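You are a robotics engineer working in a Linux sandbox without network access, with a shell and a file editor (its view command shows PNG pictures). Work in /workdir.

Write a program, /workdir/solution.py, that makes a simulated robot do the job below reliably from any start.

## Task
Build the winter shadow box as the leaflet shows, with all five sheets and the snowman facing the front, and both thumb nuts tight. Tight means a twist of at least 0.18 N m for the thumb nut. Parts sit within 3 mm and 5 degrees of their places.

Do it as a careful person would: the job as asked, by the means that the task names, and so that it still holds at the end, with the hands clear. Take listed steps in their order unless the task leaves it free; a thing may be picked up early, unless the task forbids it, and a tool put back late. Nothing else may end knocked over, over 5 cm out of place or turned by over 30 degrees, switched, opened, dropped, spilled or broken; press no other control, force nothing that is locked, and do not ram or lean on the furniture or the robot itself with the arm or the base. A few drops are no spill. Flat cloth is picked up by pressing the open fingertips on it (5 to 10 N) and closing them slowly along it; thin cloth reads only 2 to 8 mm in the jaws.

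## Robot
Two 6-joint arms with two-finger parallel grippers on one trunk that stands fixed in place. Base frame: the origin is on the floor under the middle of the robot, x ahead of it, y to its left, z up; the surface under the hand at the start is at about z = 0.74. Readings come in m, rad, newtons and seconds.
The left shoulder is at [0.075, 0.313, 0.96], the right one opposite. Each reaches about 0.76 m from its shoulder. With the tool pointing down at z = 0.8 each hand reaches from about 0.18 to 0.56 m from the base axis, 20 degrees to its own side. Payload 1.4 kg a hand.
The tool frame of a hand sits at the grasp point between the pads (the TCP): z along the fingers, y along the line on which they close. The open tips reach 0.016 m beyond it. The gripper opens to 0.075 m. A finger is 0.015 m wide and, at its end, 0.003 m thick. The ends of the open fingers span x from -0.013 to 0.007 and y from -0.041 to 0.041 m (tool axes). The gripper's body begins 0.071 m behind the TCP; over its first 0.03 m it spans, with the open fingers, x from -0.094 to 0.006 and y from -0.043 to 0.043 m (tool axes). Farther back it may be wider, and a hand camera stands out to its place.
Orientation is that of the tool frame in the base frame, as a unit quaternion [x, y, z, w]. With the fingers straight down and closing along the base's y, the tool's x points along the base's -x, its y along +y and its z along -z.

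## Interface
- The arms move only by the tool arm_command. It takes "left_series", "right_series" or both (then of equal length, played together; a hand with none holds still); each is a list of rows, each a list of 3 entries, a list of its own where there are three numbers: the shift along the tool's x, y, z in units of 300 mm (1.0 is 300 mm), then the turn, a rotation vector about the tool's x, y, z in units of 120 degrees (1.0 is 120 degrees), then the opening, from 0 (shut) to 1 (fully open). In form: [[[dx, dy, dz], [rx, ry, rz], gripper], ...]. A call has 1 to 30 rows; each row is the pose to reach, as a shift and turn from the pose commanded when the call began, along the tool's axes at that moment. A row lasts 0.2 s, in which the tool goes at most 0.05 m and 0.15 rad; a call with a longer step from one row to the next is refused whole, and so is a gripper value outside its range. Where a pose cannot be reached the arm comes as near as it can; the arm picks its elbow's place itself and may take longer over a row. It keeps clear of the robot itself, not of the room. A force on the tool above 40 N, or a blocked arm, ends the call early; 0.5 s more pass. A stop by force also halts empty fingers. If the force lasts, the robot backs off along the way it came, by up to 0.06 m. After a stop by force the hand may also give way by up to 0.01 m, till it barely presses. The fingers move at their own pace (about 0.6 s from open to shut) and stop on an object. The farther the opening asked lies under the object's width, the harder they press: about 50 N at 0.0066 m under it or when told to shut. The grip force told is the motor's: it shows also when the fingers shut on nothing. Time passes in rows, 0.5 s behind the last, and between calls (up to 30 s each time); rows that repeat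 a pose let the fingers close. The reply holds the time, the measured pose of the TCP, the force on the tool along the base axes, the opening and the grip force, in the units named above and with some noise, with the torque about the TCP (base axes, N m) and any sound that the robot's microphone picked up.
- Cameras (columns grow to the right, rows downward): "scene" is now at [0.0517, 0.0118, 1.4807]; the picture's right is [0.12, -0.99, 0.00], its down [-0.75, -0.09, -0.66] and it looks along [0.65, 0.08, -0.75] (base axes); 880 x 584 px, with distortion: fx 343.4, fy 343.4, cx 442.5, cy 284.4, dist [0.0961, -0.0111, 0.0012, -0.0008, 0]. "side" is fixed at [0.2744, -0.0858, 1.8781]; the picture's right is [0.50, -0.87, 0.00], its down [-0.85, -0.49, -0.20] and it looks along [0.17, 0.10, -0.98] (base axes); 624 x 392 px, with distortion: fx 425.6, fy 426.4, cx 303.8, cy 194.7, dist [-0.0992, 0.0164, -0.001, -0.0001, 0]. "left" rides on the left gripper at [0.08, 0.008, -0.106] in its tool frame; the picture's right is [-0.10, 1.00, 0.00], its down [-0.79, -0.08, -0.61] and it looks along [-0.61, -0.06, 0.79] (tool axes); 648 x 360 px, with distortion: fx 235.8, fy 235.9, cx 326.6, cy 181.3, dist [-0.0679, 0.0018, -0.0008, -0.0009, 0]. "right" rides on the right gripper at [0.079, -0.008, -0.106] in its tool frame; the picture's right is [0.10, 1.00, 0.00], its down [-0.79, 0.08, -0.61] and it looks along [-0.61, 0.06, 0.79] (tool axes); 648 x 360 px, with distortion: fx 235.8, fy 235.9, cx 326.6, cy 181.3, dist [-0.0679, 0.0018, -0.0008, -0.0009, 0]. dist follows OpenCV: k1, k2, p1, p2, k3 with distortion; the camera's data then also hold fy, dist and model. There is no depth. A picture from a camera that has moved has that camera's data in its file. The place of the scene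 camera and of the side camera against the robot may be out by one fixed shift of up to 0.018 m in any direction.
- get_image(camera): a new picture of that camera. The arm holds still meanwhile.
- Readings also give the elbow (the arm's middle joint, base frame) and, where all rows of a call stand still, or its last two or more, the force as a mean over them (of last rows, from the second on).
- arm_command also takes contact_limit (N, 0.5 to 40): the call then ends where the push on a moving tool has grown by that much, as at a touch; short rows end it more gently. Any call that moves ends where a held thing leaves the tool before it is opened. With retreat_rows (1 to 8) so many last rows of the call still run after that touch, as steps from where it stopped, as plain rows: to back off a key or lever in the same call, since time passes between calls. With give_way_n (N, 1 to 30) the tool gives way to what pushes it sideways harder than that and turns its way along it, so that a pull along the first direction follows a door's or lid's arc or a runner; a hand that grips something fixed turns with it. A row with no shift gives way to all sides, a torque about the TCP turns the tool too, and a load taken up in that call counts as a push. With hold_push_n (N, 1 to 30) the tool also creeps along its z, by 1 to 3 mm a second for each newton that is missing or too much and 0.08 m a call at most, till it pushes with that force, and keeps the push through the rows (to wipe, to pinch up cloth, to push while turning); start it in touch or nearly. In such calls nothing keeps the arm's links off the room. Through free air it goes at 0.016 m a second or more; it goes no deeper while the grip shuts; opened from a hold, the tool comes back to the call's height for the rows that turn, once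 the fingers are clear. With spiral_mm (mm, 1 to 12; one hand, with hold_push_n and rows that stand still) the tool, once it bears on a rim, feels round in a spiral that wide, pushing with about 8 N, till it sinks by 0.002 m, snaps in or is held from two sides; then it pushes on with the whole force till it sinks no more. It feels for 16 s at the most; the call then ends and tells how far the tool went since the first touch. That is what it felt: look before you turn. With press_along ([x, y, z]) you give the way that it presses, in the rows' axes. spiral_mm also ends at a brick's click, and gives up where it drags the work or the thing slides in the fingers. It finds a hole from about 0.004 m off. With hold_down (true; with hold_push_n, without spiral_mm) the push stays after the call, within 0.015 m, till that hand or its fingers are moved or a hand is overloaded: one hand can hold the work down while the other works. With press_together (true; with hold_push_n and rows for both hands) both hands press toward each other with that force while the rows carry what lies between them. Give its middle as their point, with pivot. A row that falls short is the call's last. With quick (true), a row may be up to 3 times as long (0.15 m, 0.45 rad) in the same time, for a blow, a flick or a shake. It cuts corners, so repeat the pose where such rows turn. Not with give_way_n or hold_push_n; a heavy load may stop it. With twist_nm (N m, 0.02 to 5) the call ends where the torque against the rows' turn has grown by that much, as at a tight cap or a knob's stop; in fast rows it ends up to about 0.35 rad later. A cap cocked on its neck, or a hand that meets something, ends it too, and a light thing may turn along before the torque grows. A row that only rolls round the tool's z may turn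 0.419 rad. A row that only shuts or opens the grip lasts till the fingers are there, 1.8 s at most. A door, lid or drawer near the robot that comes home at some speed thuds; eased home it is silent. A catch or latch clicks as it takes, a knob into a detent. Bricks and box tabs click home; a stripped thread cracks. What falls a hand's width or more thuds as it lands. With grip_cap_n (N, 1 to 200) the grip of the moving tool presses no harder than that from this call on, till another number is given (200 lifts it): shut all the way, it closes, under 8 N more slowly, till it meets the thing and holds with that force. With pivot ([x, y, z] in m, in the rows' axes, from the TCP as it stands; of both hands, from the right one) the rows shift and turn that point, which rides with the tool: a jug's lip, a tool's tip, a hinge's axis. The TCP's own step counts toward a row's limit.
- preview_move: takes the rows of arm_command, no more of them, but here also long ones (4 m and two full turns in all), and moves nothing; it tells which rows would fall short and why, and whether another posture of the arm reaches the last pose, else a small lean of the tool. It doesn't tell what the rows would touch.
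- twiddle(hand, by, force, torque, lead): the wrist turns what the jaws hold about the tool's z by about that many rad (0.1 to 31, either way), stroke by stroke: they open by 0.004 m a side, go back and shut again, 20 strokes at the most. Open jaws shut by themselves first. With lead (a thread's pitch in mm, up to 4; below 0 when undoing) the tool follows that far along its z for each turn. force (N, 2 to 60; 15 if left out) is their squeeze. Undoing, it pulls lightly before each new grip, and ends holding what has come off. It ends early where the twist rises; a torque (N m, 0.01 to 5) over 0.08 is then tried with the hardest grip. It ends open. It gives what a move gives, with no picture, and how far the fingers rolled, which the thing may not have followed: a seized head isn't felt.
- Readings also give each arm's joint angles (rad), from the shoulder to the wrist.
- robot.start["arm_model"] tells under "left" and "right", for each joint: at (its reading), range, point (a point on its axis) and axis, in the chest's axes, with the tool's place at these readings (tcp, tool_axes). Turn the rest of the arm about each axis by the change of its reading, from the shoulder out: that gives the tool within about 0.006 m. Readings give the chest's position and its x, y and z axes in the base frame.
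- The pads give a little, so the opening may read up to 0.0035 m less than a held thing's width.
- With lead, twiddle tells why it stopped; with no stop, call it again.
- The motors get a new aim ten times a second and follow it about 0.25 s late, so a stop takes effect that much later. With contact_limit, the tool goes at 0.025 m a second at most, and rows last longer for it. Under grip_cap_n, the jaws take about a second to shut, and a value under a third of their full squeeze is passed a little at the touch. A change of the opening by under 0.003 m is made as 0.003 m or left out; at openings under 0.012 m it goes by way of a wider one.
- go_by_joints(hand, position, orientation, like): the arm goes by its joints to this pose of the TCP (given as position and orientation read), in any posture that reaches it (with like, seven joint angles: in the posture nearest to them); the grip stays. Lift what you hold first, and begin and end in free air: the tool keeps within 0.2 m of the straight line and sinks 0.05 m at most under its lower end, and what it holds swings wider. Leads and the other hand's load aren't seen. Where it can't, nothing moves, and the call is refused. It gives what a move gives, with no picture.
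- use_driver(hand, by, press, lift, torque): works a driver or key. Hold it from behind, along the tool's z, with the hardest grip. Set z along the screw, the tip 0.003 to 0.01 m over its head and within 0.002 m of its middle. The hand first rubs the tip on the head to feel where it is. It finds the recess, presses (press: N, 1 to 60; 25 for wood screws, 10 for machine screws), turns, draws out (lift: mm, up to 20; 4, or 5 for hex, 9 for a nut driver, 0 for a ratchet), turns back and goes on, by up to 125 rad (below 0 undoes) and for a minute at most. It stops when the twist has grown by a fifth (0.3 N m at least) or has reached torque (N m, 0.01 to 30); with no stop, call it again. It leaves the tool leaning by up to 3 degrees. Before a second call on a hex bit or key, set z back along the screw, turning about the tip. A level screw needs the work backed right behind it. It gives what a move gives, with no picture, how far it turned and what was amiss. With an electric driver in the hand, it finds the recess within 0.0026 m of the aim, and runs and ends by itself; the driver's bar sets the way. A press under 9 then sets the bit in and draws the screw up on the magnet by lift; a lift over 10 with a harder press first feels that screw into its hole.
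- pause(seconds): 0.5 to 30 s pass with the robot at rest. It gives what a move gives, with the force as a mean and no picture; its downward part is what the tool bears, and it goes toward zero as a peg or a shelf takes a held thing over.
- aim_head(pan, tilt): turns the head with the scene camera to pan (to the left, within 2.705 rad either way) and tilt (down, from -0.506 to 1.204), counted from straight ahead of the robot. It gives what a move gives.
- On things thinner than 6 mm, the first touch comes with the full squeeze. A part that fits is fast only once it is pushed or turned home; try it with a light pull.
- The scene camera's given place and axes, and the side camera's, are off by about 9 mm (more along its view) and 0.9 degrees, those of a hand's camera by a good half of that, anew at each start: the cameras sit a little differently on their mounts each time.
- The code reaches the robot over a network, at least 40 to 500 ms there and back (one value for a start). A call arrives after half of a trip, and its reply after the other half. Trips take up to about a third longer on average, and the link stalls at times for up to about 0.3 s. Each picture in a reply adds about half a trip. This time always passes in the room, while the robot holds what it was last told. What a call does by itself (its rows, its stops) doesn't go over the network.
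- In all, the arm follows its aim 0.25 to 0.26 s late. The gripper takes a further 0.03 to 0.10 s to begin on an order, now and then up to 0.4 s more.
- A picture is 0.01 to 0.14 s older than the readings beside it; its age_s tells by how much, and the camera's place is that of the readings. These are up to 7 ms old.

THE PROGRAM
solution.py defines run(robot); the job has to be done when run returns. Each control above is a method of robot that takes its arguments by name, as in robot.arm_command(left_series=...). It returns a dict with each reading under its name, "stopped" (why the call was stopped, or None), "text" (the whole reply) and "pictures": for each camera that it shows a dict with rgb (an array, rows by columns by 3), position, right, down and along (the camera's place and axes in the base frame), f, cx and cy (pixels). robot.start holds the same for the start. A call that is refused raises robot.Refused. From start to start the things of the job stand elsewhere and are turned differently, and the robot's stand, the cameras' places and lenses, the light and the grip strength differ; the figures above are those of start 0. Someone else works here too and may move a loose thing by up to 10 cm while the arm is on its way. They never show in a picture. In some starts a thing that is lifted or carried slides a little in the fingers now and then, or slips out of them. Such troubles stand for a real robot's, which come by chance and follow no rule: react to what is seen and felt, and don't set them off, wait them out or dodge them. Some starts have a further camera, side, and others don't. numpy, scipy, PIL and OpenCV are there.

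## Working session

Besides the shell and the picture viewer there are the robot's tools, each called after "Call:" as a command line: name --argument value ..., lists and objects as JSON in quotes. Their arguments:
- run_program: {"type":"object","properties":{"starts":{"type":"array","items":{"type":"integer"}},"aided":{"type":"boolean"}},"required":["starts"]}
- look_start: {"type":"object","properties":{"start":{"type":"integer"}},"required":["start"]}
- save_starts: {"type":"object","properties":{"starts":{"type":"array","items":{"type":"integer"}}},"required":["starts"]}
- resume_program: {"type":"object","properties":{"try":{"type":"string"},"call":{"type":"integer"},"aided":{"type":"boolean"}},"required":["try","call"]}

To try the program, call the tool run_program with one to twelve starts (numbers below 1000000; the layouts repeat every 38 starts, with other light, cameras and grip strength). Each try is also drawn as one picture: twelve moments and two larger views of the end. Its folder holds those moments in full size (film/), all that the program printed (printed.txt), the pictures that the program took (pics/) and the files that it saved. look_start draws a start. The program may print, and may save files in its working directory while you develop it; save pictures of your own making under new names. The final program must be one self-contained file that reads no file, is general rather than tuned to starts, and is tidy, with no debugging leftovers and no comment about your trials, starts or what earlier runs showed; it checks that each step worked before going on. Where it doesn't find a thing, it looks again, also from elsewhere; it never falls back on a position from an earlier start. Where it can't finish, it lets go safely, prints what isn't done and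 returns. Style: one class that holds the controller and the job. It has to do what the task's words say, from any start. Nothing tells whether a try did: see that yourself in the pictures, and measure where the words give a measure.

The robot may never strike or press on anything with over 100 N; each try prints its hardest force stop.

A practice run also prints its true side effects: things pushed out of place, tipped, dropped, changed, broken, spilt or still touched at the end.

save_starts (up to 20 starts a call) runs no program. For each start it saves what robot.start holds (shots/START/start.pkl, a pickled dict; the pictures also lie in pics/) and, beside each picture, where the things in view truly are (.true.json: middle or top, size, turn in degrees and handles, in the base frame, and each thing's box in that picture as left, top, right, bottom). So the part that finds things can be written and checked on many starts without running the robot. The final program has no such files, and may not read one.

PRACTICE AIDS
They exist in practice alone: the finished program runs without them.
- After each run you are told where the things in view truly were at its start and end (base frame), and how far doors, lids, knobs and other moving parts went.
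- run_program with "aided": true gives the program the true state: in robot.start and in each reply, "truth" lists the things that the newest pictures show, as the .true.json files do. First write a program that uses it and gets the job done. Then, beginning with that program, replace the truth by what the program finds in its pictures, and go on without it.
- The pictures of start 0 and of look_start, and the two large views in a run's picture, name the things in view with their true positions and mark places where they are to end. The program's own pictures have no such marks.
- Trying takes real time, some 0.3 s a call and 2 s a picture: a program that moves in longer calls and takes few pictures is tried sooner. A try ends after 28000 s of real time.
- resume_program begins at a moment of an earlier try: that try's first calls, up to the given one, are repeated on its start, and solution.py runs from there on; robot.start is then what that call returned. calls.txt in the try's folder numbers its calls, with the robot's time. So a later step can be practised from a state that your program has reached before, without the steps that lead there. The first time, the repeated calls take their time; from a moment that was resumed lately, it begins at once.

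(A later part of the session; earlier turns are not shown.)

```bash
cd /workdir && cut -c1-200 runs/030_start0/printed.txt | grep -v "DBG sight" | head -70
```

```text
0.0244
DBG held first nut 1.0 37 [-1.  -0.2  1.2 -1.5 13.6  0.2] TRUE [-1.2 -0.7  0. ] yaw -146 vs 40.4 tilt 0 vs 1
start nut [ 1.9 -1.  25.5] kin [ 1.5 -0.  26.4] [-0.4, -0.7, 1.0]
OFFSET 5 0 hover [ 4.3 -2.9 11.9]
DBG lowered [ 0.3 -0.2  8.3 -0.9  0.6 -0.1]
DBG held first nut 1.0 36 [-0.5  0.   0.6  4.4 13.9 -1.2] TRUE [-1.   0.5  1.2] yaw -146 vs 39.9 tilt 0 vs 1
low1 nut [ 4.7 -3.7  8.3] kin [ 4.5 -3.3  8.8] [1.2, 0.6, 7.5]
OFFSET -5 0 hover [-4.3  3.5 11.1]
DBG lowered [ 0.1 -1.1  8.9 -4.1 -2.2 -1. ]
DBG held first nut 0.97 36 [-0.3  0.   0.2  1.4 18.3 -0.3] TRUE [-1.  -0.5  0.5] yaw -146 vs 39.9 tilt 0 vs 1
low1 nut [-3.6  2.   9. ] kin [-3.7  2.   9.1] [0.1, 0.4, 8.1]
OFFSET 0 4.5 hover [ 3.2  3.7 11.9]
DBG lowered [ 0.4 -0.2  9.1  0.4 -0.5 -0.5]
DBG held first nut 0.97 37 [-0.5 -0.   0.5  1.1 13.6 -0.3] TRUE [-0.8 -0.6  0.6] yaw -146 vs 40.0 tilt 0 vs 1
low1 nut [3.4 2.9 8.9] kin [3.2 3.2 9.2] [0.8, 0.9, 9.0]
OFFSET 3.5 0 hover [ 2.6 -2.  13.2]
DBG lowered [ 0.1 -0.1  9.1  0.6 -0.8 -1.1]
DBG held first nut 1.0 36 [-0.3  0.   0.3  2.  17.8 -0.5] TRUE [-0.8 -0.3  0.5] yaw -146 vs 39.9 tilt 0 vs 1
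low1 nut [ 2.8 -2.4  9. ] kin [ 2.8 -2.3  9.2] [0.3, 0.9, 8.4]
OFFSET -3 0 hover [-2.8  2.1 15.6]
DBG lowered [-0.1 -0.9  9.9  0.7  1.7  0.6]
DBG held first nut 1.0 36 [-0.3  0.1  0.3  1.3 17.3 -0.3] TRUE [-0.6 -0.5 -0.2] yaw -146 vs 40.0 tilt 0 vs 1
low1 nut [-2.5  1.   9.7] kin [-2.6  1.1  9.9] [1.7, -0.5, 9.2]
OFFSET 0 -3 hover [-2.  -2.8 12.2]
DBG lowered [ 0.7 -0.7  9.6  0.6 -2.5  0.6]
DBG held first nut 1.0 36 [-0.3  0.   0.3 -0.8 19.3  0.3] TRUE [-1.2 -0.9  0.1] yaw -146 vs 40.0 tilt 0 vs 1
low1 nut [-1.3 -3.2  9.4] kin [-1.4 -3.1  9.6] [1.3, 0.2, 8.6]
OFFSET 2.5 0 hover [ 1.9 -1.5 13.1]
DBG lowered [ 0.  -1.1  9.6 -1.9  1.9 -0.7]
DBG held first nut 1.0 36 [-0.3  0.1  0.3  1.6 15.4 -0.4] TRUE [-0.6 -0.6  0. ] yaw -146 vs 40.0 tilt 0 vs 1
low1 nut [ 2.2 -2.8  9.5] kin [ 2.1 -2.7  9.6] [1.0, -1.6, 9.8]
OFFSET 0 0 hover [-0.3 -0.1 12.7]
DBG lowered [ 0.9 -0.3  5.5 -4.1 -0.8  1.9]
DBG held first nut 0.97 36 [-0.2  0.2  0.1  1.7 26.3 -0.3] TRUE [-0.2 -0.6 -0.1] yaw -146 vs 40.1 tilt 0 vs 1
low1 nut [ 1.  -0.4  5.6] kin [ 1.  -0.6  5.6] [1.0, 1.3, 5.9]
DBG lowered [ 0.9 -0.8  5.2 -5.  -1.3  2. ]
DBG held first nut 0.94 36 [ 0.   0.1 -0.3 -0.8 35.1  0.4] TRUE [ 0.  -0.5 -0.1] yaw -146 vs 40.1 tilt 0 vs 2
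low2 nut [ 0.8 -0.3  5.6] kin [ 0.9 -0.9  5.3] [1.7, 0.7, 9.5]
DBG lowered [ 0.9 -0.8  4.7 -4.3 -1.7  2. ]
DBG held first nut 1.0 36 [-0.   0.2 -0.2 -0.6 34.5  0.4] TRUE [-0.  -0.5  0.4] yaw -147 vs 40.1 tilt 0 vs 2
low3 nut [ 0.8 -0.4  5.1] kin [ 0.9 -0.9  4.8] [0.8, 0.7, 11.6]

=== end call 381 clock 657.9 cpu 2
```

```bash
cd /workdir && cat > /tmp/e2.py <<'E'
import sys; sys.path.insert(0,'/workdir')
from ed import sub
s=open('/workdir/src/i_handle.py').read()
a=s.index('    def second_views'); b=s.index('    def hover')
s=s[:a]+s[b:]
open('/workdir/src/i_handle.py','w').write(s)
sub('i_handle.py','''        self.refit_held(name, view, *self.second_views(name, plan))
''','''        from_head = [self.overview()] if name in SLOTS else []
        self.refit_held(name, view, *(other for other in from_head if other.anchored))
''')
sub('a_head.py','import contextlib\n','')
sub('i_handle.py','self.grip(hand, 0.0, GRIP_FORCE[name])','self.grip(hand, 0.0, 50)')
sub('e_control.py','GRIP_FORCE = {**dict.fromkeys(PARTS, 30), **dict.fromkeys(FIGURES + NUTS, 15)}\n','')
s=open('/workdir/src/i_handle.py').read()
a=s.index('    def insert'); b=s.index('    def let_go')
s=s[:a]+'''    def insert(self, name, plan, above, below, tolerance):
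        """Lowers a held thing between two heights over its seat; while it stops too high, tries again a little aside."""
        goal = plan.goal
        for radius, angle in [(0, 0)] * 2 + [(1.3 + 0.15 * k, 2.4 * k) for k in range(12)]:
            plan.goal = shifted(goal, radius * MM * math.cos(angle), radius * MM * math.sin(angle))
            self.hover(name, plan, above)
            if self.lower(name, plan, below, 1.5) < tolerance and (name not in FIGURES or self.hangs_upright(name)):
                plan.goal = goal
                return
            self.straight(plan.hand, shifted(self.tool(plan.hand), dz=above - below), 0.005)
        raise Trouble(f"the {name} does not go into its place")

    def hangs_upright(self, name):
        """Looks whether a held thing has not been tipped in the fingers."""
        self.refit_held(name, self.snap(self.things[name].hand))
        return self.where(name)[2, 2] > math.cos(9 * DEG)

'''+s[b:]
open('/workdir/src/i_handle.py','w').write(s)
sub('j_job.py','''        self.insert(name, plan, 0.011, 2.0, 0.0035)
''','''        self.insert(name, plan, 0.011, 0.001, 0.003)
        self.lower(name, plan, 0.0, 2.0)
''')
sub('j_job.py','self.insert(name, plan, 0.107, 1.5, 0.006)','self.insert(name, plan, 0.107, 0.085, 0.006)')
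sub('j_job.py','''        self.insert(name, plan, 0.023, 3.0, 0.004)
''','''        self.insert(name, plan, 0.023, 0.008, 0.004)
        if all(self.lower(name, plan, 0.0, force) > 0.003 for force in (3.0, 7.0, 12.0)):
            raise Trouble("the roof sticks on the studs")
''')
sub('j_job.py','''            self.insert(name, plan, 0.013, 1.0, PERCH + 0.002)
''','''            self.insert(name, plan, 0.0145, PERCH - 0.001, 0.003)
''')
sub('j_job.py','miss * [200, 100, 0]','miss * [80, 60, 0]')
sub('j_job.py','''                self.sight_box(self.look_at(hand, apply(self.box, (0, 0, 0.06)), -s * yaw * DEG, 60 * DEG, 0.27), True)
''','''                view = self.look_at(hand, apply(self.box, (0, 0, 0.06)), -s * yaw * DEG, 60 * DEG, 0.27, PARTS)
                self.sight_box(view, search=True)
''')
E
python3 /tmp/e2.py && python3 mk.py b2.py 018_start0 305
```

```text
(no output)
```

Call:
resume_program --try "018_start0" --call 305 --aided true

```text
start 0: the program ran to its end; ended at 927 s after 202 calls; force stops 0; side effects: none; picture: runs/031_start0/film.png
truly, at the start (base frame, m): night sky sheet middle [0.532, 0.273, 0.799], turned -90.0 degrees; village sheet middle [0.667, 0.273, 0.799], turned -90.0 degrees; fir wood sheet middle [0.487, 0.273, 0.799], turned -90.0 degrees; snowdrift sheet middle [0.622, 0.273, 0.799], turned -90.0 degrees; front arch sheet middle [0.577, 0.273, 0.799], turned -90.0 degrees; shadow box roof middle [0.635, -0.19, 0.764], turned -90.0 degrees; wooden snowman figure middle [0.534, -0.317, 0.778], turned -35.0 degrees; wooden fir figure middle [0.481, -0.225, 0.779], turned 16.0 degrees; thumb nut middle [0.517, -0.089, 0.755], turned -142.0 degrees; thumb nut middle [0.473, -0.147, 0.755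], turned -92.0 degrees
truly, at the end (base frame, m): village sheet middle [0.603, 0.04, 0.811], turned -90.0 degrees; fir wood sheet middle [0.584, 0.04, 0.811], turned -90.0 degrees; snowdrift sheet middle [0.563, 0.04, 0.811], turned -90.0 degrees; front arch sheet middle [0.544, 0.04, 0.811], turned -90.0 degrees; shadow box roof middle [0.583, 0.039, 0.877], turned -90.0 degrees; wooden snowman figure middle [0.509, 0.079, 0.79], turned -89.0 degrees; wooden fir figure middle [0.509, -0.005, 0.791], turned 88.0 degrees; thumb nut middle [0.52, -0.087, 0.755], turned -142.0 degrees; thumb nut middle [0.572, 0.119, 0.881], turned -62.0 degrees
UTS: b.complete(n); b.mark(n)
                   ~~~~~~~~~~^^^
  File "solution.py", line 1974, in complete
    raise Trouble(f"the {name} does not stay in its place")
<run_path>.Trouble: the first nut does not stay in its place
DBG haul 4 [[-1.4, 0.3, -1.2], [-1.8, 0.0, -0.7]] [[3.3, 0.4, -0.5], [3.5, 0.2, -0.5]]
DBG haul 8 [[0.2, -0.6, -1.9], [-0.8, -0.1, -1.7]] [[3.2, 0.4, -0.5], [3.1, 0.2, -0.5]]
DBG haul 12 [[-0.3, -1.4, -2.8], [-0.9, -0.1, -2.4]] [[3.5, 0.1, -0.5], [3.0, 0.2, -0.5]]
DBG haul 16 [[2.1, -1.0, -3.4], [2.6, 0.2, -3.1]] [[3.4, -0.2, -0.5], [2.9, 0.2, -0.5]]
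DBG haul 16 [[1.2, -1.0, -3.3], [1.7, 0.3, -3.2]] [[3.6, -0.2, -0.5], [3.2, 0.2, -0.5]]
[444 p27] DBG sight left 0.15 0.86 471 [-4.3  3.8 -0.3  2.3 -4.8  4.3]
[446 p28] DBG sight left 0.15 0.77 393 [-0.5 -0.7 -0.  -0.1 -5.  -4. ]
[449 p29] DBG sight right 0.15 0.91 495 [-0.1 -0.4  0.2 -1.2 -2.7 -5.9]
[451 p30] DBG sight right 0.15 0.85 479 [-0.4  0.5 -0.3 -0.9 -1.8  0.4]
DBG pushed [-5.   2.5  0.   0.   0.  -2.5]
DBG haul 1 [[0.1, -0.6, -1.8], [1.0, -3.4, -1.6]] [[3.4, -0.9, -0.5], [3.4, -0.8, -0.5]]
[468 p31] DBG sight left 0.15 0.85 464 [-3.7  2.2 -0.3  2.2 -3.7 -1.1]
[470 p32] DBG sight left 0.15 0.77 388 [ 0.1  0.1  0.1 -0.1 -4.4 -1. ]
[473 p33] DBG sight right 0.15 0.92 494 [-0.5 -0.4 -0.5 -0.7 -1.4 -4.5]
[475 p34] DBG sight right 0.15 0.85 476 [-0.1  0.3 -0.2 -2.2 -1.4  0.3]
DBG pushed [-4.1  2.4  0.   0.   0.  -3.1]
DBG haul 1 [[-2.0, 0.1, -0.9], [-2.0, 1.3, -2.0]] [[3.4, -1.0, -0.5], [3.4, -0.9, -0.5]]
[492 p35] DBG sight left 0.15 0.86 436 [-1.1  2.  -0.2  1.1 -3.4  2.8]
[494 p36] DBG sight left 0.15 0.75 390 [ 0.3 -0.4  0.1 -1.  -4.4 -2.4]
[497 p37] DBG sight right 0.15 0.94 486 [-0.4 -0.2  0.2 -1.1 -1.9 -4.3]
[499 p38] DBG sight right 0.15 0.88 472 [-0.3  0.5  0.  -1.6 -1.5  0.8]
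DBG pushed [-1.4  2.1  0.   0.   0.   0.4]
[503 p39] DBG sight right 0.0 0.9 272 [ 0.2 -0.  -0.2  3.3 -4.   7.5]
DBG refit snowman 0.84 152 [-1.   0.3  1.1] TRUE [-0.8 -0.9 -1.3] yaw -179 vs -179.4 tilt 0 vs 0
DBG face 0.13 358 359 0.34
DBG face turn -1.2 TRUE [-1.6 -0.8 -0.5] yaw -179 vs 179.4 tilt 0 vs 0
DBG sits snowman [ 0.6 -0.1  0. ] -0.6 TRUE [-1.6 -0.8 -0.5] yaw -179 vs 179.4 tilt 0 vs 0
[506 p40] DBG sight right 0.0 0.83 185 [-0.3 -1.6 -0.1 -0.7 -0.  -7. ]
DBG refit fir 0.75 124 [-0.7 -0.5  0.1] TRUE [-0.6 -0.1 -1.9] yaw -2 vs 80.3 tilt 0 vs 0
DBG sits fir [1.9 0.  0. ] 0.0 TRUE [-2.9 -0.1  0. ] yaw -2 vs 80.3 tilt 0 vs 0
Not done: first nut, second nut

=== end call 507 clock 926.5 cpu 19
```

```bash
cd /workdir && cut -c1-170 runs/031_start0/printed.txt | grep -v "DBG stroke T" | head -90
```

```text
[308 p0] DBG sight right 0.0 0.96 114 [ 1.3  0.9 -0.7  3.4 -3.9  7.4]
DBG refit roof 0.95 134 [-0.1 -0.7  0.8] TRUE [ 0.  -0.5 -1.4] yaw -180 vs -0.3 tilt 0 vs 0
DBG sits roof [-0.6 -0.5  0. ] 0.0 TRUE [-0.4 -0.5 -1. ] yaw -180 vs -0.3 tilt 0 vs 0
True
[311 p1] DBG sight right 0.0 0.98 51 [ 0.6  0.3 -0.9  0.1 -0.   1.1]
DBG refit first nut 0.97 61 [ 1.9  1.  -1. ] TRUE [-2.5  0.   0.5] yaw 178 vs -0.3 tilt 0 vs 0
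DBG plan first nut 0.64 left 0.044 [ 20.   78.3 131. ] yaw -60 pitch 15 yaw -20 pitch 15
[316 p2] DBG refit first nut 0.93 61 [-2.8 -1.7 -0.8] TRUE [0.9 2.  0.3] yaw 178 vs -0.3 tilt 0 vs 0
[319 p3] DBG refit first nut 0.97 61 [ 0.7 -0.4 -0.7] TRUE [0.4 1.9 0.2] yaw 178 vs -0.3 tilt 0 vs 0
DBG at grasp [-3.   1.3 -2.4  2.7 -8.8  5. ]
DBG gripped 0.0244 [ -4.6   1.3  -2.1   8.9 -13.3   3.7]
[324 p4] DBG sight left 0.0 0.79 402 [ 1.   1.4 -0.1 -0.3 -3.1  5.6]
DBG held first nut 1.0 38 [-1.9 -0.1  0.8  6.3 11.1 -2. ] TRUE [-1.8 -0.2 -0. ] yaw -141 vs 40.3 tilt 1 vs 1
DBG hover [-0.1  0.  13.4  1.6  6.   0.7]
DBG lowered [-0.5 -0.4  7.8  0.   0.9 -0.3]
[329 p5] DBG sight left 0.0 0.77 412 [ 0.4  0.1  0.9 -0.4 -2.   3.9]
DBG held first nut 1.0 38 [-0.3 -0.   0.6  5.3 -3.  -1.6] TRUE [-2.3  0.4  0.4] yaw -142 vs 39.9 tilt 1 vs 0
DBG hover [ 0.   0.1 12.7  2.2  2.7  1. ]
DBG lowered [ 0.8 -0.5  8.2  1.9  0.1  1.8]
[337 p6] DBG sight left 0.0 0.79 406 [ 0.  -0.1  0.3 -1.5 -0.7  2. ]
DBG held first nut 0.97 38 [-0.1 -0.   0.1  0.6 -3.9 -0.2] TRUE [-1.8  0.5  0.8] yaw -142 vs 39.7 tilt 1 vs 0
DBG hover [-0.2  0.3 12.6  3.5  0.5 -4.8]
DBG lowered [ 0.1 -0.1  7.9  2.5 -0.  -1.2]
[342 p7] DBG sight left 0.0 0.78 409 [-0.5  0.1  0.4  0.2  0.3  1.2]
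DBG held first nut 1.0 38 [-0.1  0.   0.1  2.9  0.6 -0.8] TRUE [-1.9  0.7  0.8] yaw -141 vs 40.2 tilt 1 vs 0
DBG hover [-0.4 -0.2 12.1  1.5  6.7 -0.9]
DBG lowered [-0.1 -0.7  7.7 -0.1 -0.  -1.4]
[348 p8] DBG sight left 0.0 0.8 412 [ 0.4  0.3  0.3  0.7 -1.1  2. ]
DBG held first nut 1.0 38 [ 0.   0.   0.   0.9 -6.2 -0.3] TRUE [-2.6  0.3  1.2] yaw -142 vs 39.9 tilt 1 vs 0
DBG hover [-0.5 -0.3 13.7 -2.   6.9 -4.5]
DBG lowered [-0.3 -0.3  7.9  0.   0.7 -0.6]
[354 p9] DBG sight left 0.0 0.79 406 [0.1 0.6 0.1 0.  0.8 1.8]
DBG held first nut 1.0 38 [-0.   0.   0.   0.5  0.2 -0.1] TRUE [-2.8 -0.2  1. ] yaw -142 vs 39.9 tilt 0 vs 0
DBG hover [ 0.4 -0.2 12.6  1.9  1.4 -1. ]
DBG lowered [ 0.2 -0.4  8.   3.   1.2  0.5]
[359 p10] DBG sight left 0.0 0.77 411 [ 0.   0.   0.1  1.1 -0.5  2. ]
DBG held first nut 1.0 38 [-0.  -0.   0.1 -0.1 -0.7  0. ] TRUE [-2.2  1.1  0.9] yaw -142 vs 39.9 tilt 1 vs 0
DBG hover [ 0.3 -0.2 14.   2.9 -0.2 -4.3]
DBG lowered [ 0.2  0.8  7.3  3.9 -1.4 -2.3]
[372 p11] DBG sight left 0.0 0.82 357 [ 0.   0.6  0.3  2.8 -0.9  0.6]
DBG on stud 0.23 65 [0.1 0.  6.2] TRUE [-9.1  0.7 -2.7] yaw -156 vs -0.0 tilt 48 vs 0
[375 p12] DBG sight left 0.0 0.86 293 [ 0.5 -0.5  1.1 -2.7 -1.8  4.4]
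DBG on stud 0.29 65 [ 0.  -0.2  7.7] TRUE [-9.   0.9 -4.2] yaw -156 vs -0.0 tilt 48 vs 0
[376 p13] DBG sight scene 0.07 0.85 459 [ 2.3  9.1 16.4  3.4 -3.6  6.5]
DBG find first nut scene []
[379 p14] DBG sight scene 0.07 0.9 678 [ 4.4  9.2 15.9  3.2 -2.   6. ]
DBG find first nut scene [(0.86, 0.7, 1.0, False), (0.98, 0.94, 0.28, False)]
[382 p15] DBG sight left 0.0 0.83 353 [ 0.2 -0.3  0.4  0.1 -3.6 -1. ]
DBG on stud 0.22 65 [-0.  -0.1  6.4] TRUE [-9.   0.8 -2.9] yaw -156 vs -0.0 tilt 48 vs 0
[385 p16] DBG sight left 0.0 0.84 297 [ 0.3 -0.   0.6 -1.8 -1.1  3.2]
DBG on stud 0.25 65 [0.  0.2 5.6] TRUE [-9.   0.5 -2.1] yaw -156 vs 0.0 tilt 48 vs 0
[387 p17] DBG sight scene 0.07 0.85 452 [ 2.5  9.  16.2  3.4 -3.   6.8]
DBG find first nut scene []
[390 p18] DBG sight scene 0.07 0.9 678 [ 4.5  9.3 15.9  3.4 -2.   5.9]
DBG find first nut scene [(0.88, 0.71, 1.0, False), (0.98, 0.94, 0.28, False)]
[393 p19] DBG sight left 0.0 0.8 350 [ 0.2 -0.   0.2  0.4 -2.1  0.4]
DBG on stud 0.22 65 [-0.1 -0.2  2.3] TRUE [-8.9  0.9  1.2] yaw -156 vs -0.0 tilt 48 vs 0
[396 p20] DBG sight left 0.0 0.82 299 [-0.3 -0.2  0.6 -1.4  0.1  1.2]
DBG on stud 0.22 65 [0.  0.1 5.5] TRUE [-9.   0.6 -2. ] yaw -156 vs 0.0 tilt 48 vs 0
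[398 p21] DBG sight scene 0.07 0.85 453 [ 2.4  9.1 16.7  3.7 -3.1  6.3]
DBG find first nut scene []
[401 p22] DBG sight scene 0.07 0.9 678 [ 4.7  9.3 15.8  3.3 -2.2  5.7]
DBG find first nut scene [(0.88, 0.71, 1.0, False), (0.98, 0.89, 0.31, False)]
[404 p23] DBG sight left 0.0 0.83 353 [ 0.3  0.   0.4  1.  -3.2 -0.8]
DBG on stud 0.17 65 [-0.  -0.   6.2] TRUE [-9.   0.7 -2.7] yaw -156 vs -0.0 tilt 48 vs 0
[407 p24] DBG sight left 0.0 0.79 298 [-0.1 -0.   0.2 -2.2 -0.4  1.5]
DBG on stud 0.26 65 [ 0.1 -0.1  7. ] TRUE [-9.1  0.8 -3.5] yaw -156 vs 0.0 tilt 48 vs 0
[409 p25] DBG sight scene 0.07 0.84 453 [ 2.6  9.  16.5  3.7 -3.3  6.6]
DBG find first nut scene []
[412 p26] DBG sight scene 0.07 0.9 678 [ 4.7  9.2 15.8  3.5 -2.3  5.6]
DBG find first nut scene [(0.86, 0.74, 1.0, False), (0.99, 0.89, 0.31, False)]
build failed: the first nut does not stay in its place
Traceback (most recent call last):
  File "solution.py", line 1987, in attempt
    step(*arguments)
    ~~~~^^^^^^^^^^^^
  File "solution.py", line 2076, in build
    for n in NUTS: b.complete(n); b.mark(n)
                   ~~~~~~~~~~^^^
  File "solution.py", line 1974, in complete
    raise Trouble(f"the {name} does not stay in its place")
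<run_path>.Trouble: the first nut does not stay in its place
DBG haul 4 [[-1.4, 0.3, -1.2], [-1.8, 0.0, -0.7]] [[3.3, 0.4, -0.5], [3.5, 0.2, -0.5]]
DBG haul 8 [[0.2, -0.6, -1.9], [-0.8, -0.1, -1.7]] [[3.2, 0.4, -0.5], [3.1, 0.2, -0.5]]
DBG haul 12 [[-0.3, -1.4, -2.8], [-0.9, -0.1, -2.4]] [[3.5, 0.1, -0.5], [3.0, 0.2, -0.5]]
DBG haul 16 [[2.1, -1.0, -3.4], [2.6, 0.2, -3.1]] [[3.4, -0.2, -0.5], [2.9, 0.2, -0.5]]
DBG haul 16 [[1.2, -1.0, -3.3], [1.7, 0.3, -3.2]] [[3.6, -0.2, -0.5], [3.2, 0.2, -0.5]]
[444 p27] DBG sight left 0.15 0.86 471 [-4.3  3.8 -0.3  2.3 -4.8  4.3]
[446 p28] DBG sight left 0.15 0.77 393 [-0.5 -0.7 -0.  -0.1 -5.  -4. ]
[449 p29] DBG sight right 0.15 0.91 495 [-0.1 -0.4  0.2 -1.2 -2.7 -5.9]
```

```bash
cd /workdir && cat > /tmp/e3.py <<'E'
import sys; sys.path.insert(0,'/workdir')
from ed import sub
s=open('/workdir/src/g_find.py').read()
a=s.index('    def refit_held'); b=s.index('    def read_face')
s=s[:a]+'''    def refit_held(self, name, *views, resting=False):
        """Corrects a held thing's pose in the hand.

        One view hardly tells how far off a small thing is. While it rests on something, its height settles that;
        in the air it is taken to stay as it is, or else to have slid downward.
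        """
        part, T, hand = PARTS[name], self.where(name), self.things[name].hand
        tool, solids = self.tool(hand), self.solids(name)
        pinch = pose(apply(tool, PINCH), rz(heading(tool, 1) - math.pi / 2))
        back = inv(pinch) @ T
        level, upright = (0.003, 0.003) if part.own else (0.003, 0.0002) if resting else (0.0006, 0.003)
        spin = 0.01 if part.own else 0.03

        def outline(eye):
            return moved(back, part.outline(apply(inv(back), eye)))

        fit = max((fit_pose(views, outline, pinch @ pose(R=ry(turn)), [level, 0.001, upright, spin, 0.1, spin],
                            solids, moved_solids(back, part.own), reaches)
                   for turn in (0, -0.1, 0.1) for reaches in ((8, 6, 4, 3, 2, 2), (3, 2, 2))), key=lambda fit: fit.match)
        change = untwist(inv(pinch) @ fit.pose)
        print("DBG held", name, "resting" if resting else "", round(fit.match,2), fit.count, change*1000, self.dbg_error(name, fit.pose @ back))
        if fit.match < 0.6 or fit.count < 20:
            return False
        if part is not NUT or resting or np.linalg.norm(change * [1, 1, 1, 0, 0.02, 0]) > 0.0015:
            self.put(name, fit.pose @ back, hand)
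        return True

'''+s[b:]
open('/workdir/src/g_find.py','w').write(s)
sub('i_handle.py','''            self.straight(hand, self.backed(goal, gap), 0.006)
            if gap:
                self.settle(hand, self.backed(goal, gap), tolerance=1.0 * MM)
''','''            self.approach(hand, self.backed(goal, gap))
''')
sub('i_handle.py','''        self.put(name, self.tool(hand) @ grip, hand)
''','''        self.put(name, self.tool(hand) @ grip, hand)
        if not part.own:
            self.refit_held(name, self.snap(hand), resting=True)
''')
sub('i_handle.py','''    @staticmethod
    def level(''','''    def approach(self, hand, goal):
        """Moves the fingers forward to a pose; where they end beside it, draws them back and comes again."""
        aimed = goal
        for _ in range(3):
            self.straight(hand, aimed, 0.006)
            miss = apply(goal, PINCH) - apply(self.tool(hand), PINCH)
            print("DBG approach", miss*1000)
            if np.linalg.norm(miss * [1, 1, 0.6]) < 0.002:
                return
            aimed = pose(0.5 * miss) @ aimed
            self.straight(hand, self.backed(aimed, 0.02), 0.008)
        self.straight(hand, aimed, 0.006)

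    @staticmethod
    def level(''')
sub('i_handle.py','''    def insert(self''','''    def gauge(self, name, plan, spots):
        """Rests a held thing on the freest of some spots, where a picture shows exactly how it sits in the hand."""
        hand, obstacles = plan.hand, self.obstacles(name)
        trials = [SimpleNamespace(**{**vars(plan), "goal": spot}) for spot in spots]
        trial = max(trials, key=lambda trial: self.room_at(
            hand, [self.tool_over(name, trial, height) for height in (0, plan.rise)], self.opening(hand), obstacles))
        self.hover(name, trial, 0.008, exact=False)
        self.lower(name, trial, -0.003, 1.0)
        view = self.snap(hand)
        self.sight_box(view)
        self.put(name, self.grounded(PARTS[name], self.where(name), view.pose[:3, 3]), hand)
        self.refit_held(name, view, resting=True)
        self.straight(hand, self.tool_over(name, trial, plan.rise), 0.006)

    def insert(self''')
sub('i_handle.py','''    def hover(self, name, plan, height):''','''    def hover(self, name, plan, height, exact=True):''')
sub('i_handle.py','''        self.settle(hand, self.tool_over(name, plan, height), self.things[name].pose[:3, 3])
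''','''        if exact:
            self.settle(hand, self.tool_over(name, plan, height), self.things[name].pose[:3, 3])
''')
sub('i_handle.py','''        self.hover(name, plan, 0.008)
        self.lower(name, plan, 0.0, 1.0)''','''        self.hover(name, plan, 0.008, exact=False)
        self.lower(name, plan, 0.0, 1.0)''')
sub('i_handle.py','''self.lower(name, plan, below, 1.5) <''','''self.lower(name, plan, below, 2.5) <''')
sub('i_handle.py','''[(0, 0)] * 2 + [(1.3 + 0.15 * k, 2.4 * k) for k in range(12)]''','''[(0, 0)] * 2 + [(0.9 * math.sqrt(k), 2.4 * k) for k in range(1, 20)]''')
sub('j_job.py','''            self.insert(name, plan, 0.0145, PERCH - 0.001, 0.003)
''','''            inward = -np.sign(plan.goal[1, 3])
            self.gauge(name, plan, [shifted(plan.goal, x * MM, inward * y * MM)
                                    for x, y in ((-18, 22), (18, 22), (0, 28), (-28, 4), (28, 4))])
            self.insert(name, plan, 0.0145, PERCH - 0.001, 0.0034)
''')
sub('j_job.py','self.edge_pushes(self.home_of_box), 0.5)','self.edge_pushes(shifted(self.home_of_box, dx=0.003)), 0.5)')
sub('j_job.py','''        self.hover(name, plan, 0.018)''','''        self.hover(name, plan, 0.018, exact=False)''')
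E
python3 /tmp/e3.py && python3 mk.py b2.py 018_start0 305
```

```text
(no output)
```

Call:
resume_program --try "018_start0" --call 305 --aided true

```text
start 0: the program ran to its end; ended at 580 s after 19 calls; force stops 0; side effects: scene nut is still touched; picture: runs/032_start0/film.png
truly, at the start (base frame, m): night sky sheet middle [0.532, 0.273, 0.799], turned -90.0 degrees; village sheet middle [0.667, 0.273, 0.799], turned -90.0 degrees; fir wood sheet middle [0.487, 0.273, 0.799], turned -90.0 degrees; snowdrift sheet middle [0.622, 0.273, 0.799], turned -90.0 degrees; front arch sheet middle [0.577, 0.273, 0.799], turned -90.0 degrees; shadow box roof middle [0.635, -0.19, 0.764], turned -90.0 degrees; wooden snowman figure middle [0.534, -0.317, 0.778], turned -35.0 degrees; wooden fir figure middle [0.481, -0.225, 0.779], turned 16.0 degrees; thumb nut middle [0.517, -0.089, 0.755], turned -142.0 degrees; thumb nut middle [0.473, -0.147, 0.755], turned -92.0 degrees
truly, at the end (base frame, m): snowdrift sheet middle [0.386, 0.04, 0.811], turned -90.0 degrees; front arch sheet middle [0.366, 0.04, 0.811], turned -90.0 degrees; shadow box roof middle [0.405, 0.039, 0.877], turned -90.0 degrees; wooden snowman figure middle [0.332, 0.079, 0.79], turned -90.0 degrees; wooden fir figure middle [0.332, -0.004, 0.791], turned 88.0 degrees; thumb nut middle [0.343, -0.086, 0.755], turned -142.0 degrees; thumb nut middle [0.299, -0.146, 0.783], turned -92.0 degrees; shadow box frame middle [0.386, 0.04, 0.815], turned -90.0 degrees; shadow box board middle [0.401, 0.04, 0.751], turned -90.0 degrees
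[308 p0] DBG sight right 0.0 0.96 114 [ 1.3  0.9 -0.7  3.4 -3.9  7.4]
DBG refit roof 0.95 134 [-0.1 -0.7  0.8] TRUE [ 0.  -0.5 -1.4] yaw -180 vs -0.3 tilt 0 vs 0
DBG sits roof [-0.6 -0.5  0. ] 0.0 TRUE [-0.4 -0.5 -1. ] yaw -180 vs -0.3 tilt 0 vs 0
True
[311 p1] DBG sight right 0.0 0.98 51 [ 0.3 -0.2 -0.8 -3.2  1.   0.3]
DBG refit first nut 0.95 61 [ 1.6  0.8 -0.7] TRUE [-2.3  0.2  0.1] yaw 178 vs -0.3 tilt 0 vs 0
DBG plan first nut 0.64 left 0.044 [ 20.   78.3 131. ] yaw -60 pitch 15 yaw -20 pitch 15
[316 p2] DBG refit first nut 0.97 61 [-2.6 -1.9 -0.9] TRUE [0.8 2.2 0.4] yaw 178 vs -0.3 tilt 0 vs 0
DBG approach [ 0.4  1.3 -2.6]
DBG approach [ 0.5 -0.6 -0.6]
[320 p3] DBG refit first nut 0.95 61 [ 0.7 -0.3 -0.8] TRUE [0.4 1.9 0.3] yaw 178 vs -0.3 tilt 0 vs 0
DBG approach [-0.2  1.4 -2. ]
DBG at grasp [-1.7 -0.5 -1.6  2.1 -7.   0.3]
DBG gripped 0.0244 [ -5.1  -0.6  -0.9   1.9 -14.4  -0.4]
[323 p4] DBG held first nut resting 0.97 37 [ 3.6 -0.   0.  -1.3 -2.   0.2] TRUE [0.5 1.7 0.5] yaw 178 vs -0.3 tilt 0 vs 0
Traceback (most recent call last):
  File "solution.py", line 2105, in run
    try: body(b)
         ~~~~^^^
  File "solution.py", line 2117, in body
    b.work()
    ~~~~~~^^
  File "solution.py", line 2051, in work
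    self.attempt(self.build)
    ~~~~~~~~~~~~^^^^^^^^^^^^
  File "solution.py", line 2026, in attempt
    step(*arguments)
    ~~~~^^^^^^^^^^^^
  File "solution.py", line 2115, in build
    for n in NUTS: b.complete(n); b.mark(n)
                   ~~~~~~~~~~^^^
  File "solution.py", line 2007, in complete
    if (self.fit_figure if name in FIGURES else self.fit_sheet if name in SLOTS
       ~~~~~~~~~~~~~~~~~~~~~~~~~~~~~~~~~~~~~~~~~~~~~~~~~~~~~~~~~~~~~~~~~~~~~~~~
  File "solution.py", line 1921, in fit_nut
    self.gauge(name, plan, [shifted(plan.goal, x * MM, inward * y * MM)
    ~~~~~~~~~~^^^^^^^^^^^^^^^^^^^^^^^^^^^^^^^^^^^^^^^^^^^^^^^^^^^^^^^^^
TypeError: 'numpy.ndarray' object is not callable


=== end call 324 clock 580.0 cpu 3
```

```bash
cd /workdir && cut -c1-170 runs/032_start0/printed.txt | grep -v "DBG stroke T" | head -90
```

```text
[308 p0] DBG sight right 0.0 0.96 114 [ 1.3  0.9 -0.7  3.4 -3.9  7.4]
DBG refit roof 0.95 134 [-0.1 -0.7  0.8] TRUE [ 0.  -0.5 -1.4] yaw -180 vs -0.3 tilt 0 vs 0
DBG sits roof [-0.6 -0.5  0. ] 0.0 TRUE [-0.4 -0.5 -1. ] yaw -180 vs -0.3 tilt 0 vs 0
True
[311 p1] DBG sight right 0.0 0.98 51 [ 0.3 -0.2 -0.8 -3.2  1.   0.3]
DBG refit first nut 0.95 61 [ 1.6  0.8 -0.7] TRUE [-2.3  0.2  0.1] yaw 178 vs -0.3 tilt 0 vs 0
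DBG plan first nut 0.64 left 0.044 [ 20.   78.3 131. ] yaw -60 pitch 15 yaw -20 pitch 15
[316 p2] DBG refit first nut 0.97 61 [-2.6 -1.9 -0.9] TRUE [0.8 2.2 0.4] yaw 178 vs -0.3 tilt 0 vs 0
DBG approach [ 0.4  1.3 -2.6]
DBG approach [ 0.5 -0.6 -0.6]
[320 p3] DBG refit first nut 0.95 61 [ 0.7 -0.3 -0.8] TRUE [0.4 1.9 0.3] yaw 178 vs -0.3 tilt 0 vs 0
DBG approach [-0.2  1.4 -2. ]
DBG at grasp [-1.7 -0.5 -1.6  2.1 -7.   0.3]
DBG gripped 0.0244 [ -5.1  -0.6  -0.9   1.9 -14.4  -0.4]
[323 p4] DBG held first nut resting 0.97 37 [ 3.6 -0.   0.  -1.3 -2.   0.2] TRUE [0.5 1.7 0.5] yaw 178 vs -0.3 tilt 0 vs 0
Traceback (most recent call last):
  File "solution.py", line 2105, in run
    try: body(b)
         ~~~~^^^
  File "solution.py", line 2117, in body
    b.work()
    ~~~~~~^^
  File "solution.py", line 2051, in work
    self.attempt(self.build)
    ~~~~~~~~~~~~^^^^^^^^^^^^
  File "solution.py", line 2026, in attempt
    step(*arguments)
    ~~~~^^^^^^^^^^^^
  File "solution.py", line 2115, in build
    for n in NUTS: b.complete(n); b.mark(n)
                   ~~~~~~~~~~^^^
  File "solution.py", line 2007, in complete
    if (self.fit_figure if name in FIGURES else self.fit_sheet if name in SLOTS
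       ~~~~~~~~~~~~~~~~~~~~~~~~~~~~~~~~~~~~~~~~~~~~~~~~~~~~~~~~~~~~~~~~~~~~~~~~
  File "solution.py", line 1921, in fit_nut
    self.gauge(name, plan, [shifted(plan.goal, x * MM, inward * y * MM)
    ~~~~~~~~~~^^^^^^^^^^^^^^^^^^^^^^^^^^^^^^^^^^^^^^^^^^^^^^^^^^^^^^^^^
TypeError: 'numpy.ndarray' object is not callable


=== end call 324 clock 580.0 cpu 3
```

```bash
cd /workdir && sed -i 's/def gauge(/def rest_and_measure(/' src/i_handle.py && python3 - <<'E'
from ed import sub
sub('j_job.py','''            self.gauge(name, plan, [shifted(plan.goal, x * MM, inward * y * MM)
                                    for''','''            self.rest_and_measure(name, plan, [shifted(plan.goal, x * MM, inward * y * MM)
                                               for''')
E
python3 mk.py b2.py 018_start0 305
```

```text
(no output)
```

Call:
resume_program --try "018_start0" --call 305 --aided true

```text
start 0: the program ran to its end; ended at 1217 s after 284 calls; force stops 0; side effects: none; picture: runs/033_start0/film.png
truly, at the start (base frame, m): night sky sheet middle [0.532, 0.273, 0.799], turned -90.0 degrees; village sheet middle [0.667, 0.273, 0.799], turned -90.0 degrees; fir wood sheet middle [0.487, 0.273, 0.799], turned -90.0 degrees; snowdrift sheet middle [0.622, 0.273, 0.799], turned -90.0 degrees; front arch sheet middle [0.577, 0.273, 0.799], turned -90.0 degrees; shadow box roof middle [0.635, -0.19, 0.764], turned -90.0 degrees; wooden snowman figure middle [0.534, -0.317, 0.778], turned -35.0 degrees; wooden fir figure middle [0.481, -0.225, 0.779], turned 16.0 degrees; thumb nut middle [0.517, -0.089, 0.755], turned -142.0 degrees; thumb nut middle [0.473, -0.147, 0.755], turned -92.0 degrees
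truly, at the end (base frame, m): village sheet middle [0.607, 0.036, 0.811], turned -90.0 degrees; fir wood sheet middle [0.587, 0.036, 0.811], turned -90.0 degrees; snowdrift sheet middle [0.567, 0.036, 0.811], turned -90.0 degrees; front arch sheet middle [0.547, 0.036, 0.811], turned -90.0 degrees; shadow box roof middle [0.586, 0.035, 0.877], turned -90.0 degrees; wooden snowman figure middle [0.513, 0.076, 0.79], turned -90.0 degrees; wooden fir figure middle [0.512, -0.009, 0.791], turned 88.0 degrees; thumb nut middle [0.586, -0.043, 0.877], turned 163.0 degrees; thumb nut middle [0.587, 0.114, 0.877], turned -77.0 degrees
oke True [-0.03, -0.21, 0.08] [3.2, 4.4, 0.7] 0.0238 [-3.9  1.9  3.3]
DBG stroke True [0.05, -0.23, 0.1] [3.2, 2.2, 1.8] 0.0238 [-3.3  1.7  2.6]
DBG stroke True [0.14, -0.24, 0.07] [2.6, 2.4, 1.5] 0.0238 [-2.9  1.8  2.7]
DBG stroke True [0.09, -0.26, 0.08] [3.0, 2.6, 1.1] 0.0238 [-3.8  1.9  3.3]
DBG stroke True [0.02, -0.2, 0.08] [2.4, 2.3, 1.2] 0.0238 [-4.4  1.7  3.4]
DBG stroke True [0.14, -0.31, 0.05] [2.3, 3.3, 1.4] 0.0238 [-3.3  2.   3.2]
DBG stop stopped in row 15 (right hand): the torque grew by the amount asked; the commanded pose is now the measured one []
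DBG stroke False [0.01, -0.03, 0.03] [0.4, -0.3, 0.0] 0.0238 [-2.4  2.9  2. ]
DBG torques [0.0, 0.33, 0.41, 0.46]
[540 p21] DBG sight right 0.0 0.93 105 [ 1.  -1.4 -0.6  2.3  5.  -7.7]
DBG refit roof 0.93 104 [-1.2 -0.1  1.3] TRUE [ 0.4  0.  -2.3] yaw 180 vs -0.6 tilt 0 vs 0
DBG sits roof [-0.1 -0.7  0. ] 0.0 TRUE [-0.9  0.1 -1. ] yaw 180 vs -0.6 tilt 0 vs 0
[543 p22] DBG sight right 0.0 0.87 323 [ 0.7 -0.1 -0.1 -2.1 -1.4 -6.9]
DBG on stud 0.82 66 [ 0.3 -0.3 -0. ] TRUE [-0.  -0.1 -0.5] yaw 73 vs -0.0 tilt 0 vs 1

=== second nut call 543 clock 1118.8 cpu 13
DBG haul 4 [[-1.3, -1.0, -1.4], [-1.9, 0.2, -1.4]] [[3.7, -0.2, -0.5], [3.8, 0.0, -0.5]]
DBG haul 8 [[2.5, -2.1, -2.0], [1.6, 0.2, -2.4]] [[3.5, -0.6, -0.5], [3.3, 0.0, -0.5]]
DBG haul 12 [[4.2, -1.3, -2.5], [6.1, 0.5, -3.8]] [[3.5, -1.0, -0.5], [3.4, 0.1, -0.5]]
DBG haul 16 [[-2.0, 1.3, -3.9], [-1.9, 0.9, -4.0]] [[3.5, -1.0, -0.5], [3.8, 0.3, -0.5]]
[574 p23] DBG sight left 0.15 0.89 415 [ 2.2 -1.  -0.4 -1.3 -5.4  2.6]
[576 p24] DBG sight left 0.15 0.78 400 [ 0.3 -0.9  0.1 -1.4 -6.8 -3. ]
[579 p25] DBG sight right 0.15 0.93 465 [-0.7 -0.2  0.  -1.1 -2.3 -3.5]
[581 p26] DBG sight right 0.15 0.92 442 [-0.4  0.6 -0.8 -2.5 -1.   0.5]
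DBG pushed [ 1.3 -0.6  0.   0.   0.   1.5]
[585 p27] DBG sight right 0.0 0.85 274 [ 0.1  0.1 -0.4  1.9 -3.2  8.1]
DBG refit snowman 0.81 156 [-0.7  0.8  1.3] TRUE [-0.2 -0.4 -1.4] yaw -180 vs -179.4 tilt 0 vs 0
DBG face 0.18 359 359 0.31
DBG face turn -0.9 TRUE [-1.2 -0.4 -0.5] yaw -180 vs 179.6 tilt 0 vs 0
DBG sits snowman [1.2 0.4 0. ] -0.4 TRUE [-1.2 -0.4 -0.5] yaw -180 vs 179.6 tilt 0 vs 0
[588 p28] DBG sight right 0.0 0.9 143 [-0.1 -0.6 -0.4  0.1  7.1 -6. ]
DBG refit fir 0.77 123 [ 0.1 -0.7 -0.5] TRUE [-1.4  0.1 -1.3] yaw -2 vs 80.3 tilt 0 vs 0
DBG sits fir [ 2.1 -0.2  0. ] 0.0 TRUE [-3.1  0.1  0. ] yaw -2 vs 80.3 tilt 0 vs 0
The shadow box is built and both nuts are tight.

=== end call 589 clock 1217.1 cpu 16
```

```bash
cd /workdir && cut -c1-150 runs/033_start0/printed.txt | grep -v "DBG stroke T" | head -90
```

```text
[308 p0] DBG sight right 0.0 0.96 114 [ 1.3  0.9 -0.7  3.4 -3.9  7.4]
DBG refit roof 0.95 134 [-0.1 -0.7  0.8] TRUE [ 0.  -0.5 -1.4] yaw -180 vs -0.3 tilt 0 vs 0
DBG sits roof [-0.6 -0.5  0. ] 0.0 TRUE [-0.4 -0.5 -1. ] yaw -180 vs -0.3 tilt 0 vs 0
True
[311 p1] DBG sight right 0.0 0.98 50 [ 0.5  0.  -0.7 -1.2  1.1  0.5]
DBG refit first nut 0.95 61 [ 1.7  0.9 -0.6] TRUE [-2.4  0.1  0.1] yaw 178 vs -0.3 tilt 0 vs 0
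DBG plan first nut 0.64 left 0.044 [ 20.   78.3 131. ] yaw -60 pitch 15 yaw -20 pitch 15
[316 p2] DBG refit first nut 0.92 61 [-2.8 -2.1 -1.3] TRUE [0.8 2.3 0.8] yaw 178 vs -0.3 tilt 0 vs 0
DBG approach [-0.1  1.4 -3. ]
DBG approach [ 1.5 -2.5  3.1]
DBG approach [-0.4  0.9 -1.8]
[322 p3] DBG refit first nut 0.98 61 [ 0.8 -0.6 -0.7] TRUE [0.4 2.1 0.2] yaw 178 vs -0.3 tilt 0 vs 0
DBG approach [ 1.2 -1.   0.8]
DBG at grasp [ 1.6 -0.6  0.4  1.2  4.5  0.6]
DBG gripped 0.0244 [ 1.6 -0.6  0.7  1.4  3.8  0.3]
[325 p4] DBG held first nut resting 1.0 33 [-0.3  0.   0.  -2.7  9.3  0. ] TRUE [ 0.4  0.4 -0.5] yaw 178 vs -0.3 tilt 0 vs 1
[328 p5] DBG sight left 0.0 0.66 345 [ 1.   0.7 -0.3 -4.3  0.2  5.2]
DBG sight left 0.03 0.71 433 [ 1.2  1.7  0.3  1.9 -2.7  1.7]
DBG held first nut  1.0 33 [ 0.1 -0.1  0.1  0.  15.8 -0.1] TRUE [-0.  -0.8 -0.2] yaw -141 vs 40.4 tilt 0 vs 1
DBG hover [-0.2  1.   6.7  8.4  1.5 -3.3]
DBG lowered [-0.7  1.5 -0.6 10.   3.4 -2.5]
[331 p6] DBG sight left 0.0 0.71 360 [ 0.4 -1.4 -0.4 -5.8 -1.2  5.4]
DBG held first nut resting 0.97 34 [ 1.1  0.2 -0.   4.9 -4.   0.3] TRUE [-1.  -0.3 -0.5] yaw -142 vs 39.7 tilt 0 vs 1
[334 p7] DBG sight left 0.0 0.75 415 [-0.1  0.4  0.5  0.9 -3.1  3. ]
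DBG held first nut  0.97 33 [ 0.  -0.3 -0.8  0.7 20.1 -0.5] TRUE [-0.6  0.  -0.1] yaw -142 vs 40.0 tilt 0 vs 2
DBG hover [ 0.2  0.4 12.5  3.1 -1.5  0.5]
DBG lowered [ 1.  -1.1  5.9  1.1 -2.8  0.6]
[344 p8] DBG sight left 0.0 0.8 357 [-0.3  0.2  0.8  1.  -1.5  3.2]
DBG on stud 0.78 65 [0.3 0.5 6.1] TRUE [ 0.7 -0.8 -0.6] yaw -142 vs 0.0 tilt 0 vs 0
DBG strokes left 76 -136
[347 p9] DBG sight left 0.0 0.79 96 [-0.7  0.5  0.6  6.6  2.2  8.4]
DBG stop stopped in row 12 (left hand): the torque grew by the amount asked; the commanded pose is now the measured one []
DBG stroke False [-0.15, -0.03, -0.04] [1.3, 0.1, 0.0] 0.0238 [-2.3 -2.1 -0.5]
DBG torques [0.0, 0.36, 0.41, 0.45]
[422 p10] DBG sight right 0.0 0.97 99 [ 1.1  0.7 -0.3  2.7 -6.  -1. ]
DBG refit roof 0.93 119 [ 0.3 -0.1  0.1] TRUE [-0.8 -0.4 -1.1] yaw 179 vs -0.3 tilt 0 vs 0
DBG sits roof [-0.2 -0.7  0. ] 0.0 TRUE [-0.8 -0.4 -1. ] yaw 179 vs -0.3 tilt 0 vs 0
[426 p11] DBG sight left 0.0 0.85 348 [ 1.1  1.4  0.7  0.4 -5.1 -0.3]
DBG on stud 0.92 65 [0.4 0.5 0. ] TRUE [-0.5 -0.8 -0.5] yaw -168 vs 0.0 tilt 0 vs 1

=== first nut call 426 clock 839.7 cpu 6
[430 p12] DBG sight right 0.0 0.87 161 [ 0.3  0.1 -1.1 -4.5 -0.3 -3.4]
DBG refit second nut 0.92 60 [ 0.9 -0.5 -1.1] TRUE [-2.4 -0.   0.5] yaw 128 vs 7.7 tilt 0 vs 0
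DBG plan second nut 1.25 right 0.044 [ 20.  -78.3 131. ] yaw 60 pitch 40 yaw 32 pitch 40
[433 p13] DBG refit second nut 0.91 67 [0.1 1.3 1. ] TRUE [-1.9 -1.  -1.5] yaw 128 vs 7.7 tilt 0 vs 0
DBG approach [-1.5  1.4  1.1]
DBG approach [-1.4 -1.  -0.1]
[437 p14] DBG refit second nut 0.94 69 [-0.9 -0.4  1. ] TRUE [-1.8 -2.2 -1.5] yaw 128 vs 7.7 tilt 0 vs 0
DBG approach [-2.2 -0.7 -0.3]
DBG approach [-1.7  0.  -0.6]
DBG at grasp [-1.  -1.5  0.1  5.4 -2.9 -1. ]
DBG gripped 0.0241 [-1.9 -1.9  1.   8.5 -3.6  0.1]
[442 p15] DBG held second nut resting 0.79 42 [  1.6   0.2   0.1  -2.7 -13.8  -0.3] TRUE [-3.3 -4.9  0.4] yaw 128 vs 7.7 tilt 0 vs 1
[445 p16] DBG sight right 0.0 0.77 357 [ 0.4  1.1  0.7 -1.  -2.7 -1.9]
DBG held second nut  0.67 42 [-0.  -0.  -0.  -0.1  5.   0. ] TRUE [-4.7 -3.4  0.6] yaw 101 vs -20.0 tilt 1 vs 1
DBG hover [ 0.1  0.1  8.8 -4.3  0.5 -6.1]
DBG lowered [ 1.2  0.4 -1.7  5.4 -4.6  4.1]
[448 p17] DBG sight right 0.0 0.81 355 [ 0.1 -0.8 -1.  -5.   1.5 -1.1]
DBG held second nut resting 0.73 41 [-0.1 -0.1  0.   0.2 17.1  0.3] TRUE [-0.9  0.3 -0.6] yaw 101 vs -19.7 tilt 0 vs 1
[451 p18] DBG sight right 0.0 0.84 356 [-0.1  0.1 -0.1 -2.9  0.1 -1.7]
DBG held second nut  0.76 41 [ 0.   0.1 -0.2  1.8 -5.7 -0.2] TRUE [-0.6  0.5 -1.2] yaw 101 vs -20.4 tilt 0 vs 0
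DBG hover [-0.1  0.2 12.8 -0.2 -0.6  6.7]
DBG lowered [ 0.1 -1.3  5.4 -5.4 -1.3 -2.7]
[463 p19] DBG sight right 0.0 0.83 327 [-1.3  0.  -0.1 -2.6  0.8 -0.1]
DBG on stud 0.8 66 [ 0.3 -0.3  6. ] TRUE [-1.4 -0.4 -0.5] yaw 101 vs -0.0 tilt 0 vs 1
DBG strokes right 144 -68
[466 p20] DBG sight right 0.0 0.74 276 [-0.7  1.1 -0.6  5.9  2.1  3.3]
DBG stop stopped in row 15 (right hand): the torque grew by the amount asked; the commanded pose is now the measured one []
DBG stroke False [0.01, -0.03, 0.03] [0.4, -0.3, 0.0] 0.0238 [-2.4  2.9  2. ]
DBG torques [0.0, 0.33, 0.41, 0.46]
[540 p21] DBG sight right 0.0 0.93 105 [ 1.  -1.4 -0.6  2.3  5.  -7.7]
DBG refit roof 0.93 104 [-1.2 -0.1  1.3] TRUE [ 0.4  0.  -2.3] yaw 180 vs -0.6 tilt 0 vs 0
DBG sits roof [-0.1 -0.7  0. ] 0.0 TRUE [-0.9  0.1 -1. ] yaw 180 vs -0.6 tilt 0 vs 0
[543 p22] DBG sight right 0.0 0.87 323 [ 0.7 -0.1 -0.1 -2.1 -1.4 -6.9]
DBG on stud 0.82 66 [ 0.3 -0.3 -0. ] TRUE [-0.  -0.1 -0.5] yaw 73 vs -0.0 tilt 0 vs 1

=== second nut call 543 clock 1118.8 cpu 13
DBG haul 4 [[-1.3, -1.0, -1.4], [-1.9, 0.2, -1.4]] [[3.7, -0.2, -0.5], [3.8, 0.0, -0.5]]
DBG haul 8 [[2.5, -2.1, -2.0], [1.6, 0.2, -2.4]] [[3.5, -0.6, -0.5], [3.3, 0.0, -0.5]]
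DBG haul 12 [[4.2, -1.3, -2.5], [6.1, 0.5, -3.8]] [[3.5, -1.0, -0.5], [3.4, 0.1, -0.5]]
DBG haul 16 [[-2.0, 1.3, -3.9], [-1.9, 0.9, -4.0]] [[3.5, -1.0, -0.5], [3.8, 0.3, -0.5]]
[574 p23] DBG sight left 0.15 0.89 415 [ 2.2 -1.  -0.4 -1.3 -5.4  2.6]
[576 p24] DBG sight left 0.15 0.78 400 [ 0.3 -0.9  0.1 -1.4 -6.8 -3. ]
[579 p25] DBG sight right 0.15 0.93 465 [-0.7 -0.2  0.  -1.1 -2.3 -3.5]
[581 p26] DBG sight right 0.15 0.92 442 [-0.4  0.6 -0.8 -2.5 -1.   0.5]
DBG pushed [ 1.3 -0.6  0.   0.   0.   1.5]
[585 p27] DBG sight right 0.0 0.85 274 [ 0.1  0.1 -0.4  1.9 -3.2  8.1]
DBG refit snowman 0.81 156 [-0.7  0.8  1.3] TRUE [-0.2 -0.4 -1.4] yaw -180 vs -179.4 tilt 0 vs 0
DBG face 0.18 359 359 0.31
DBG face turn -0.9 TRUE [-1.2 -0.4 -0.5] yaw -180 vs 179.6 tilt 0 vs 0
```

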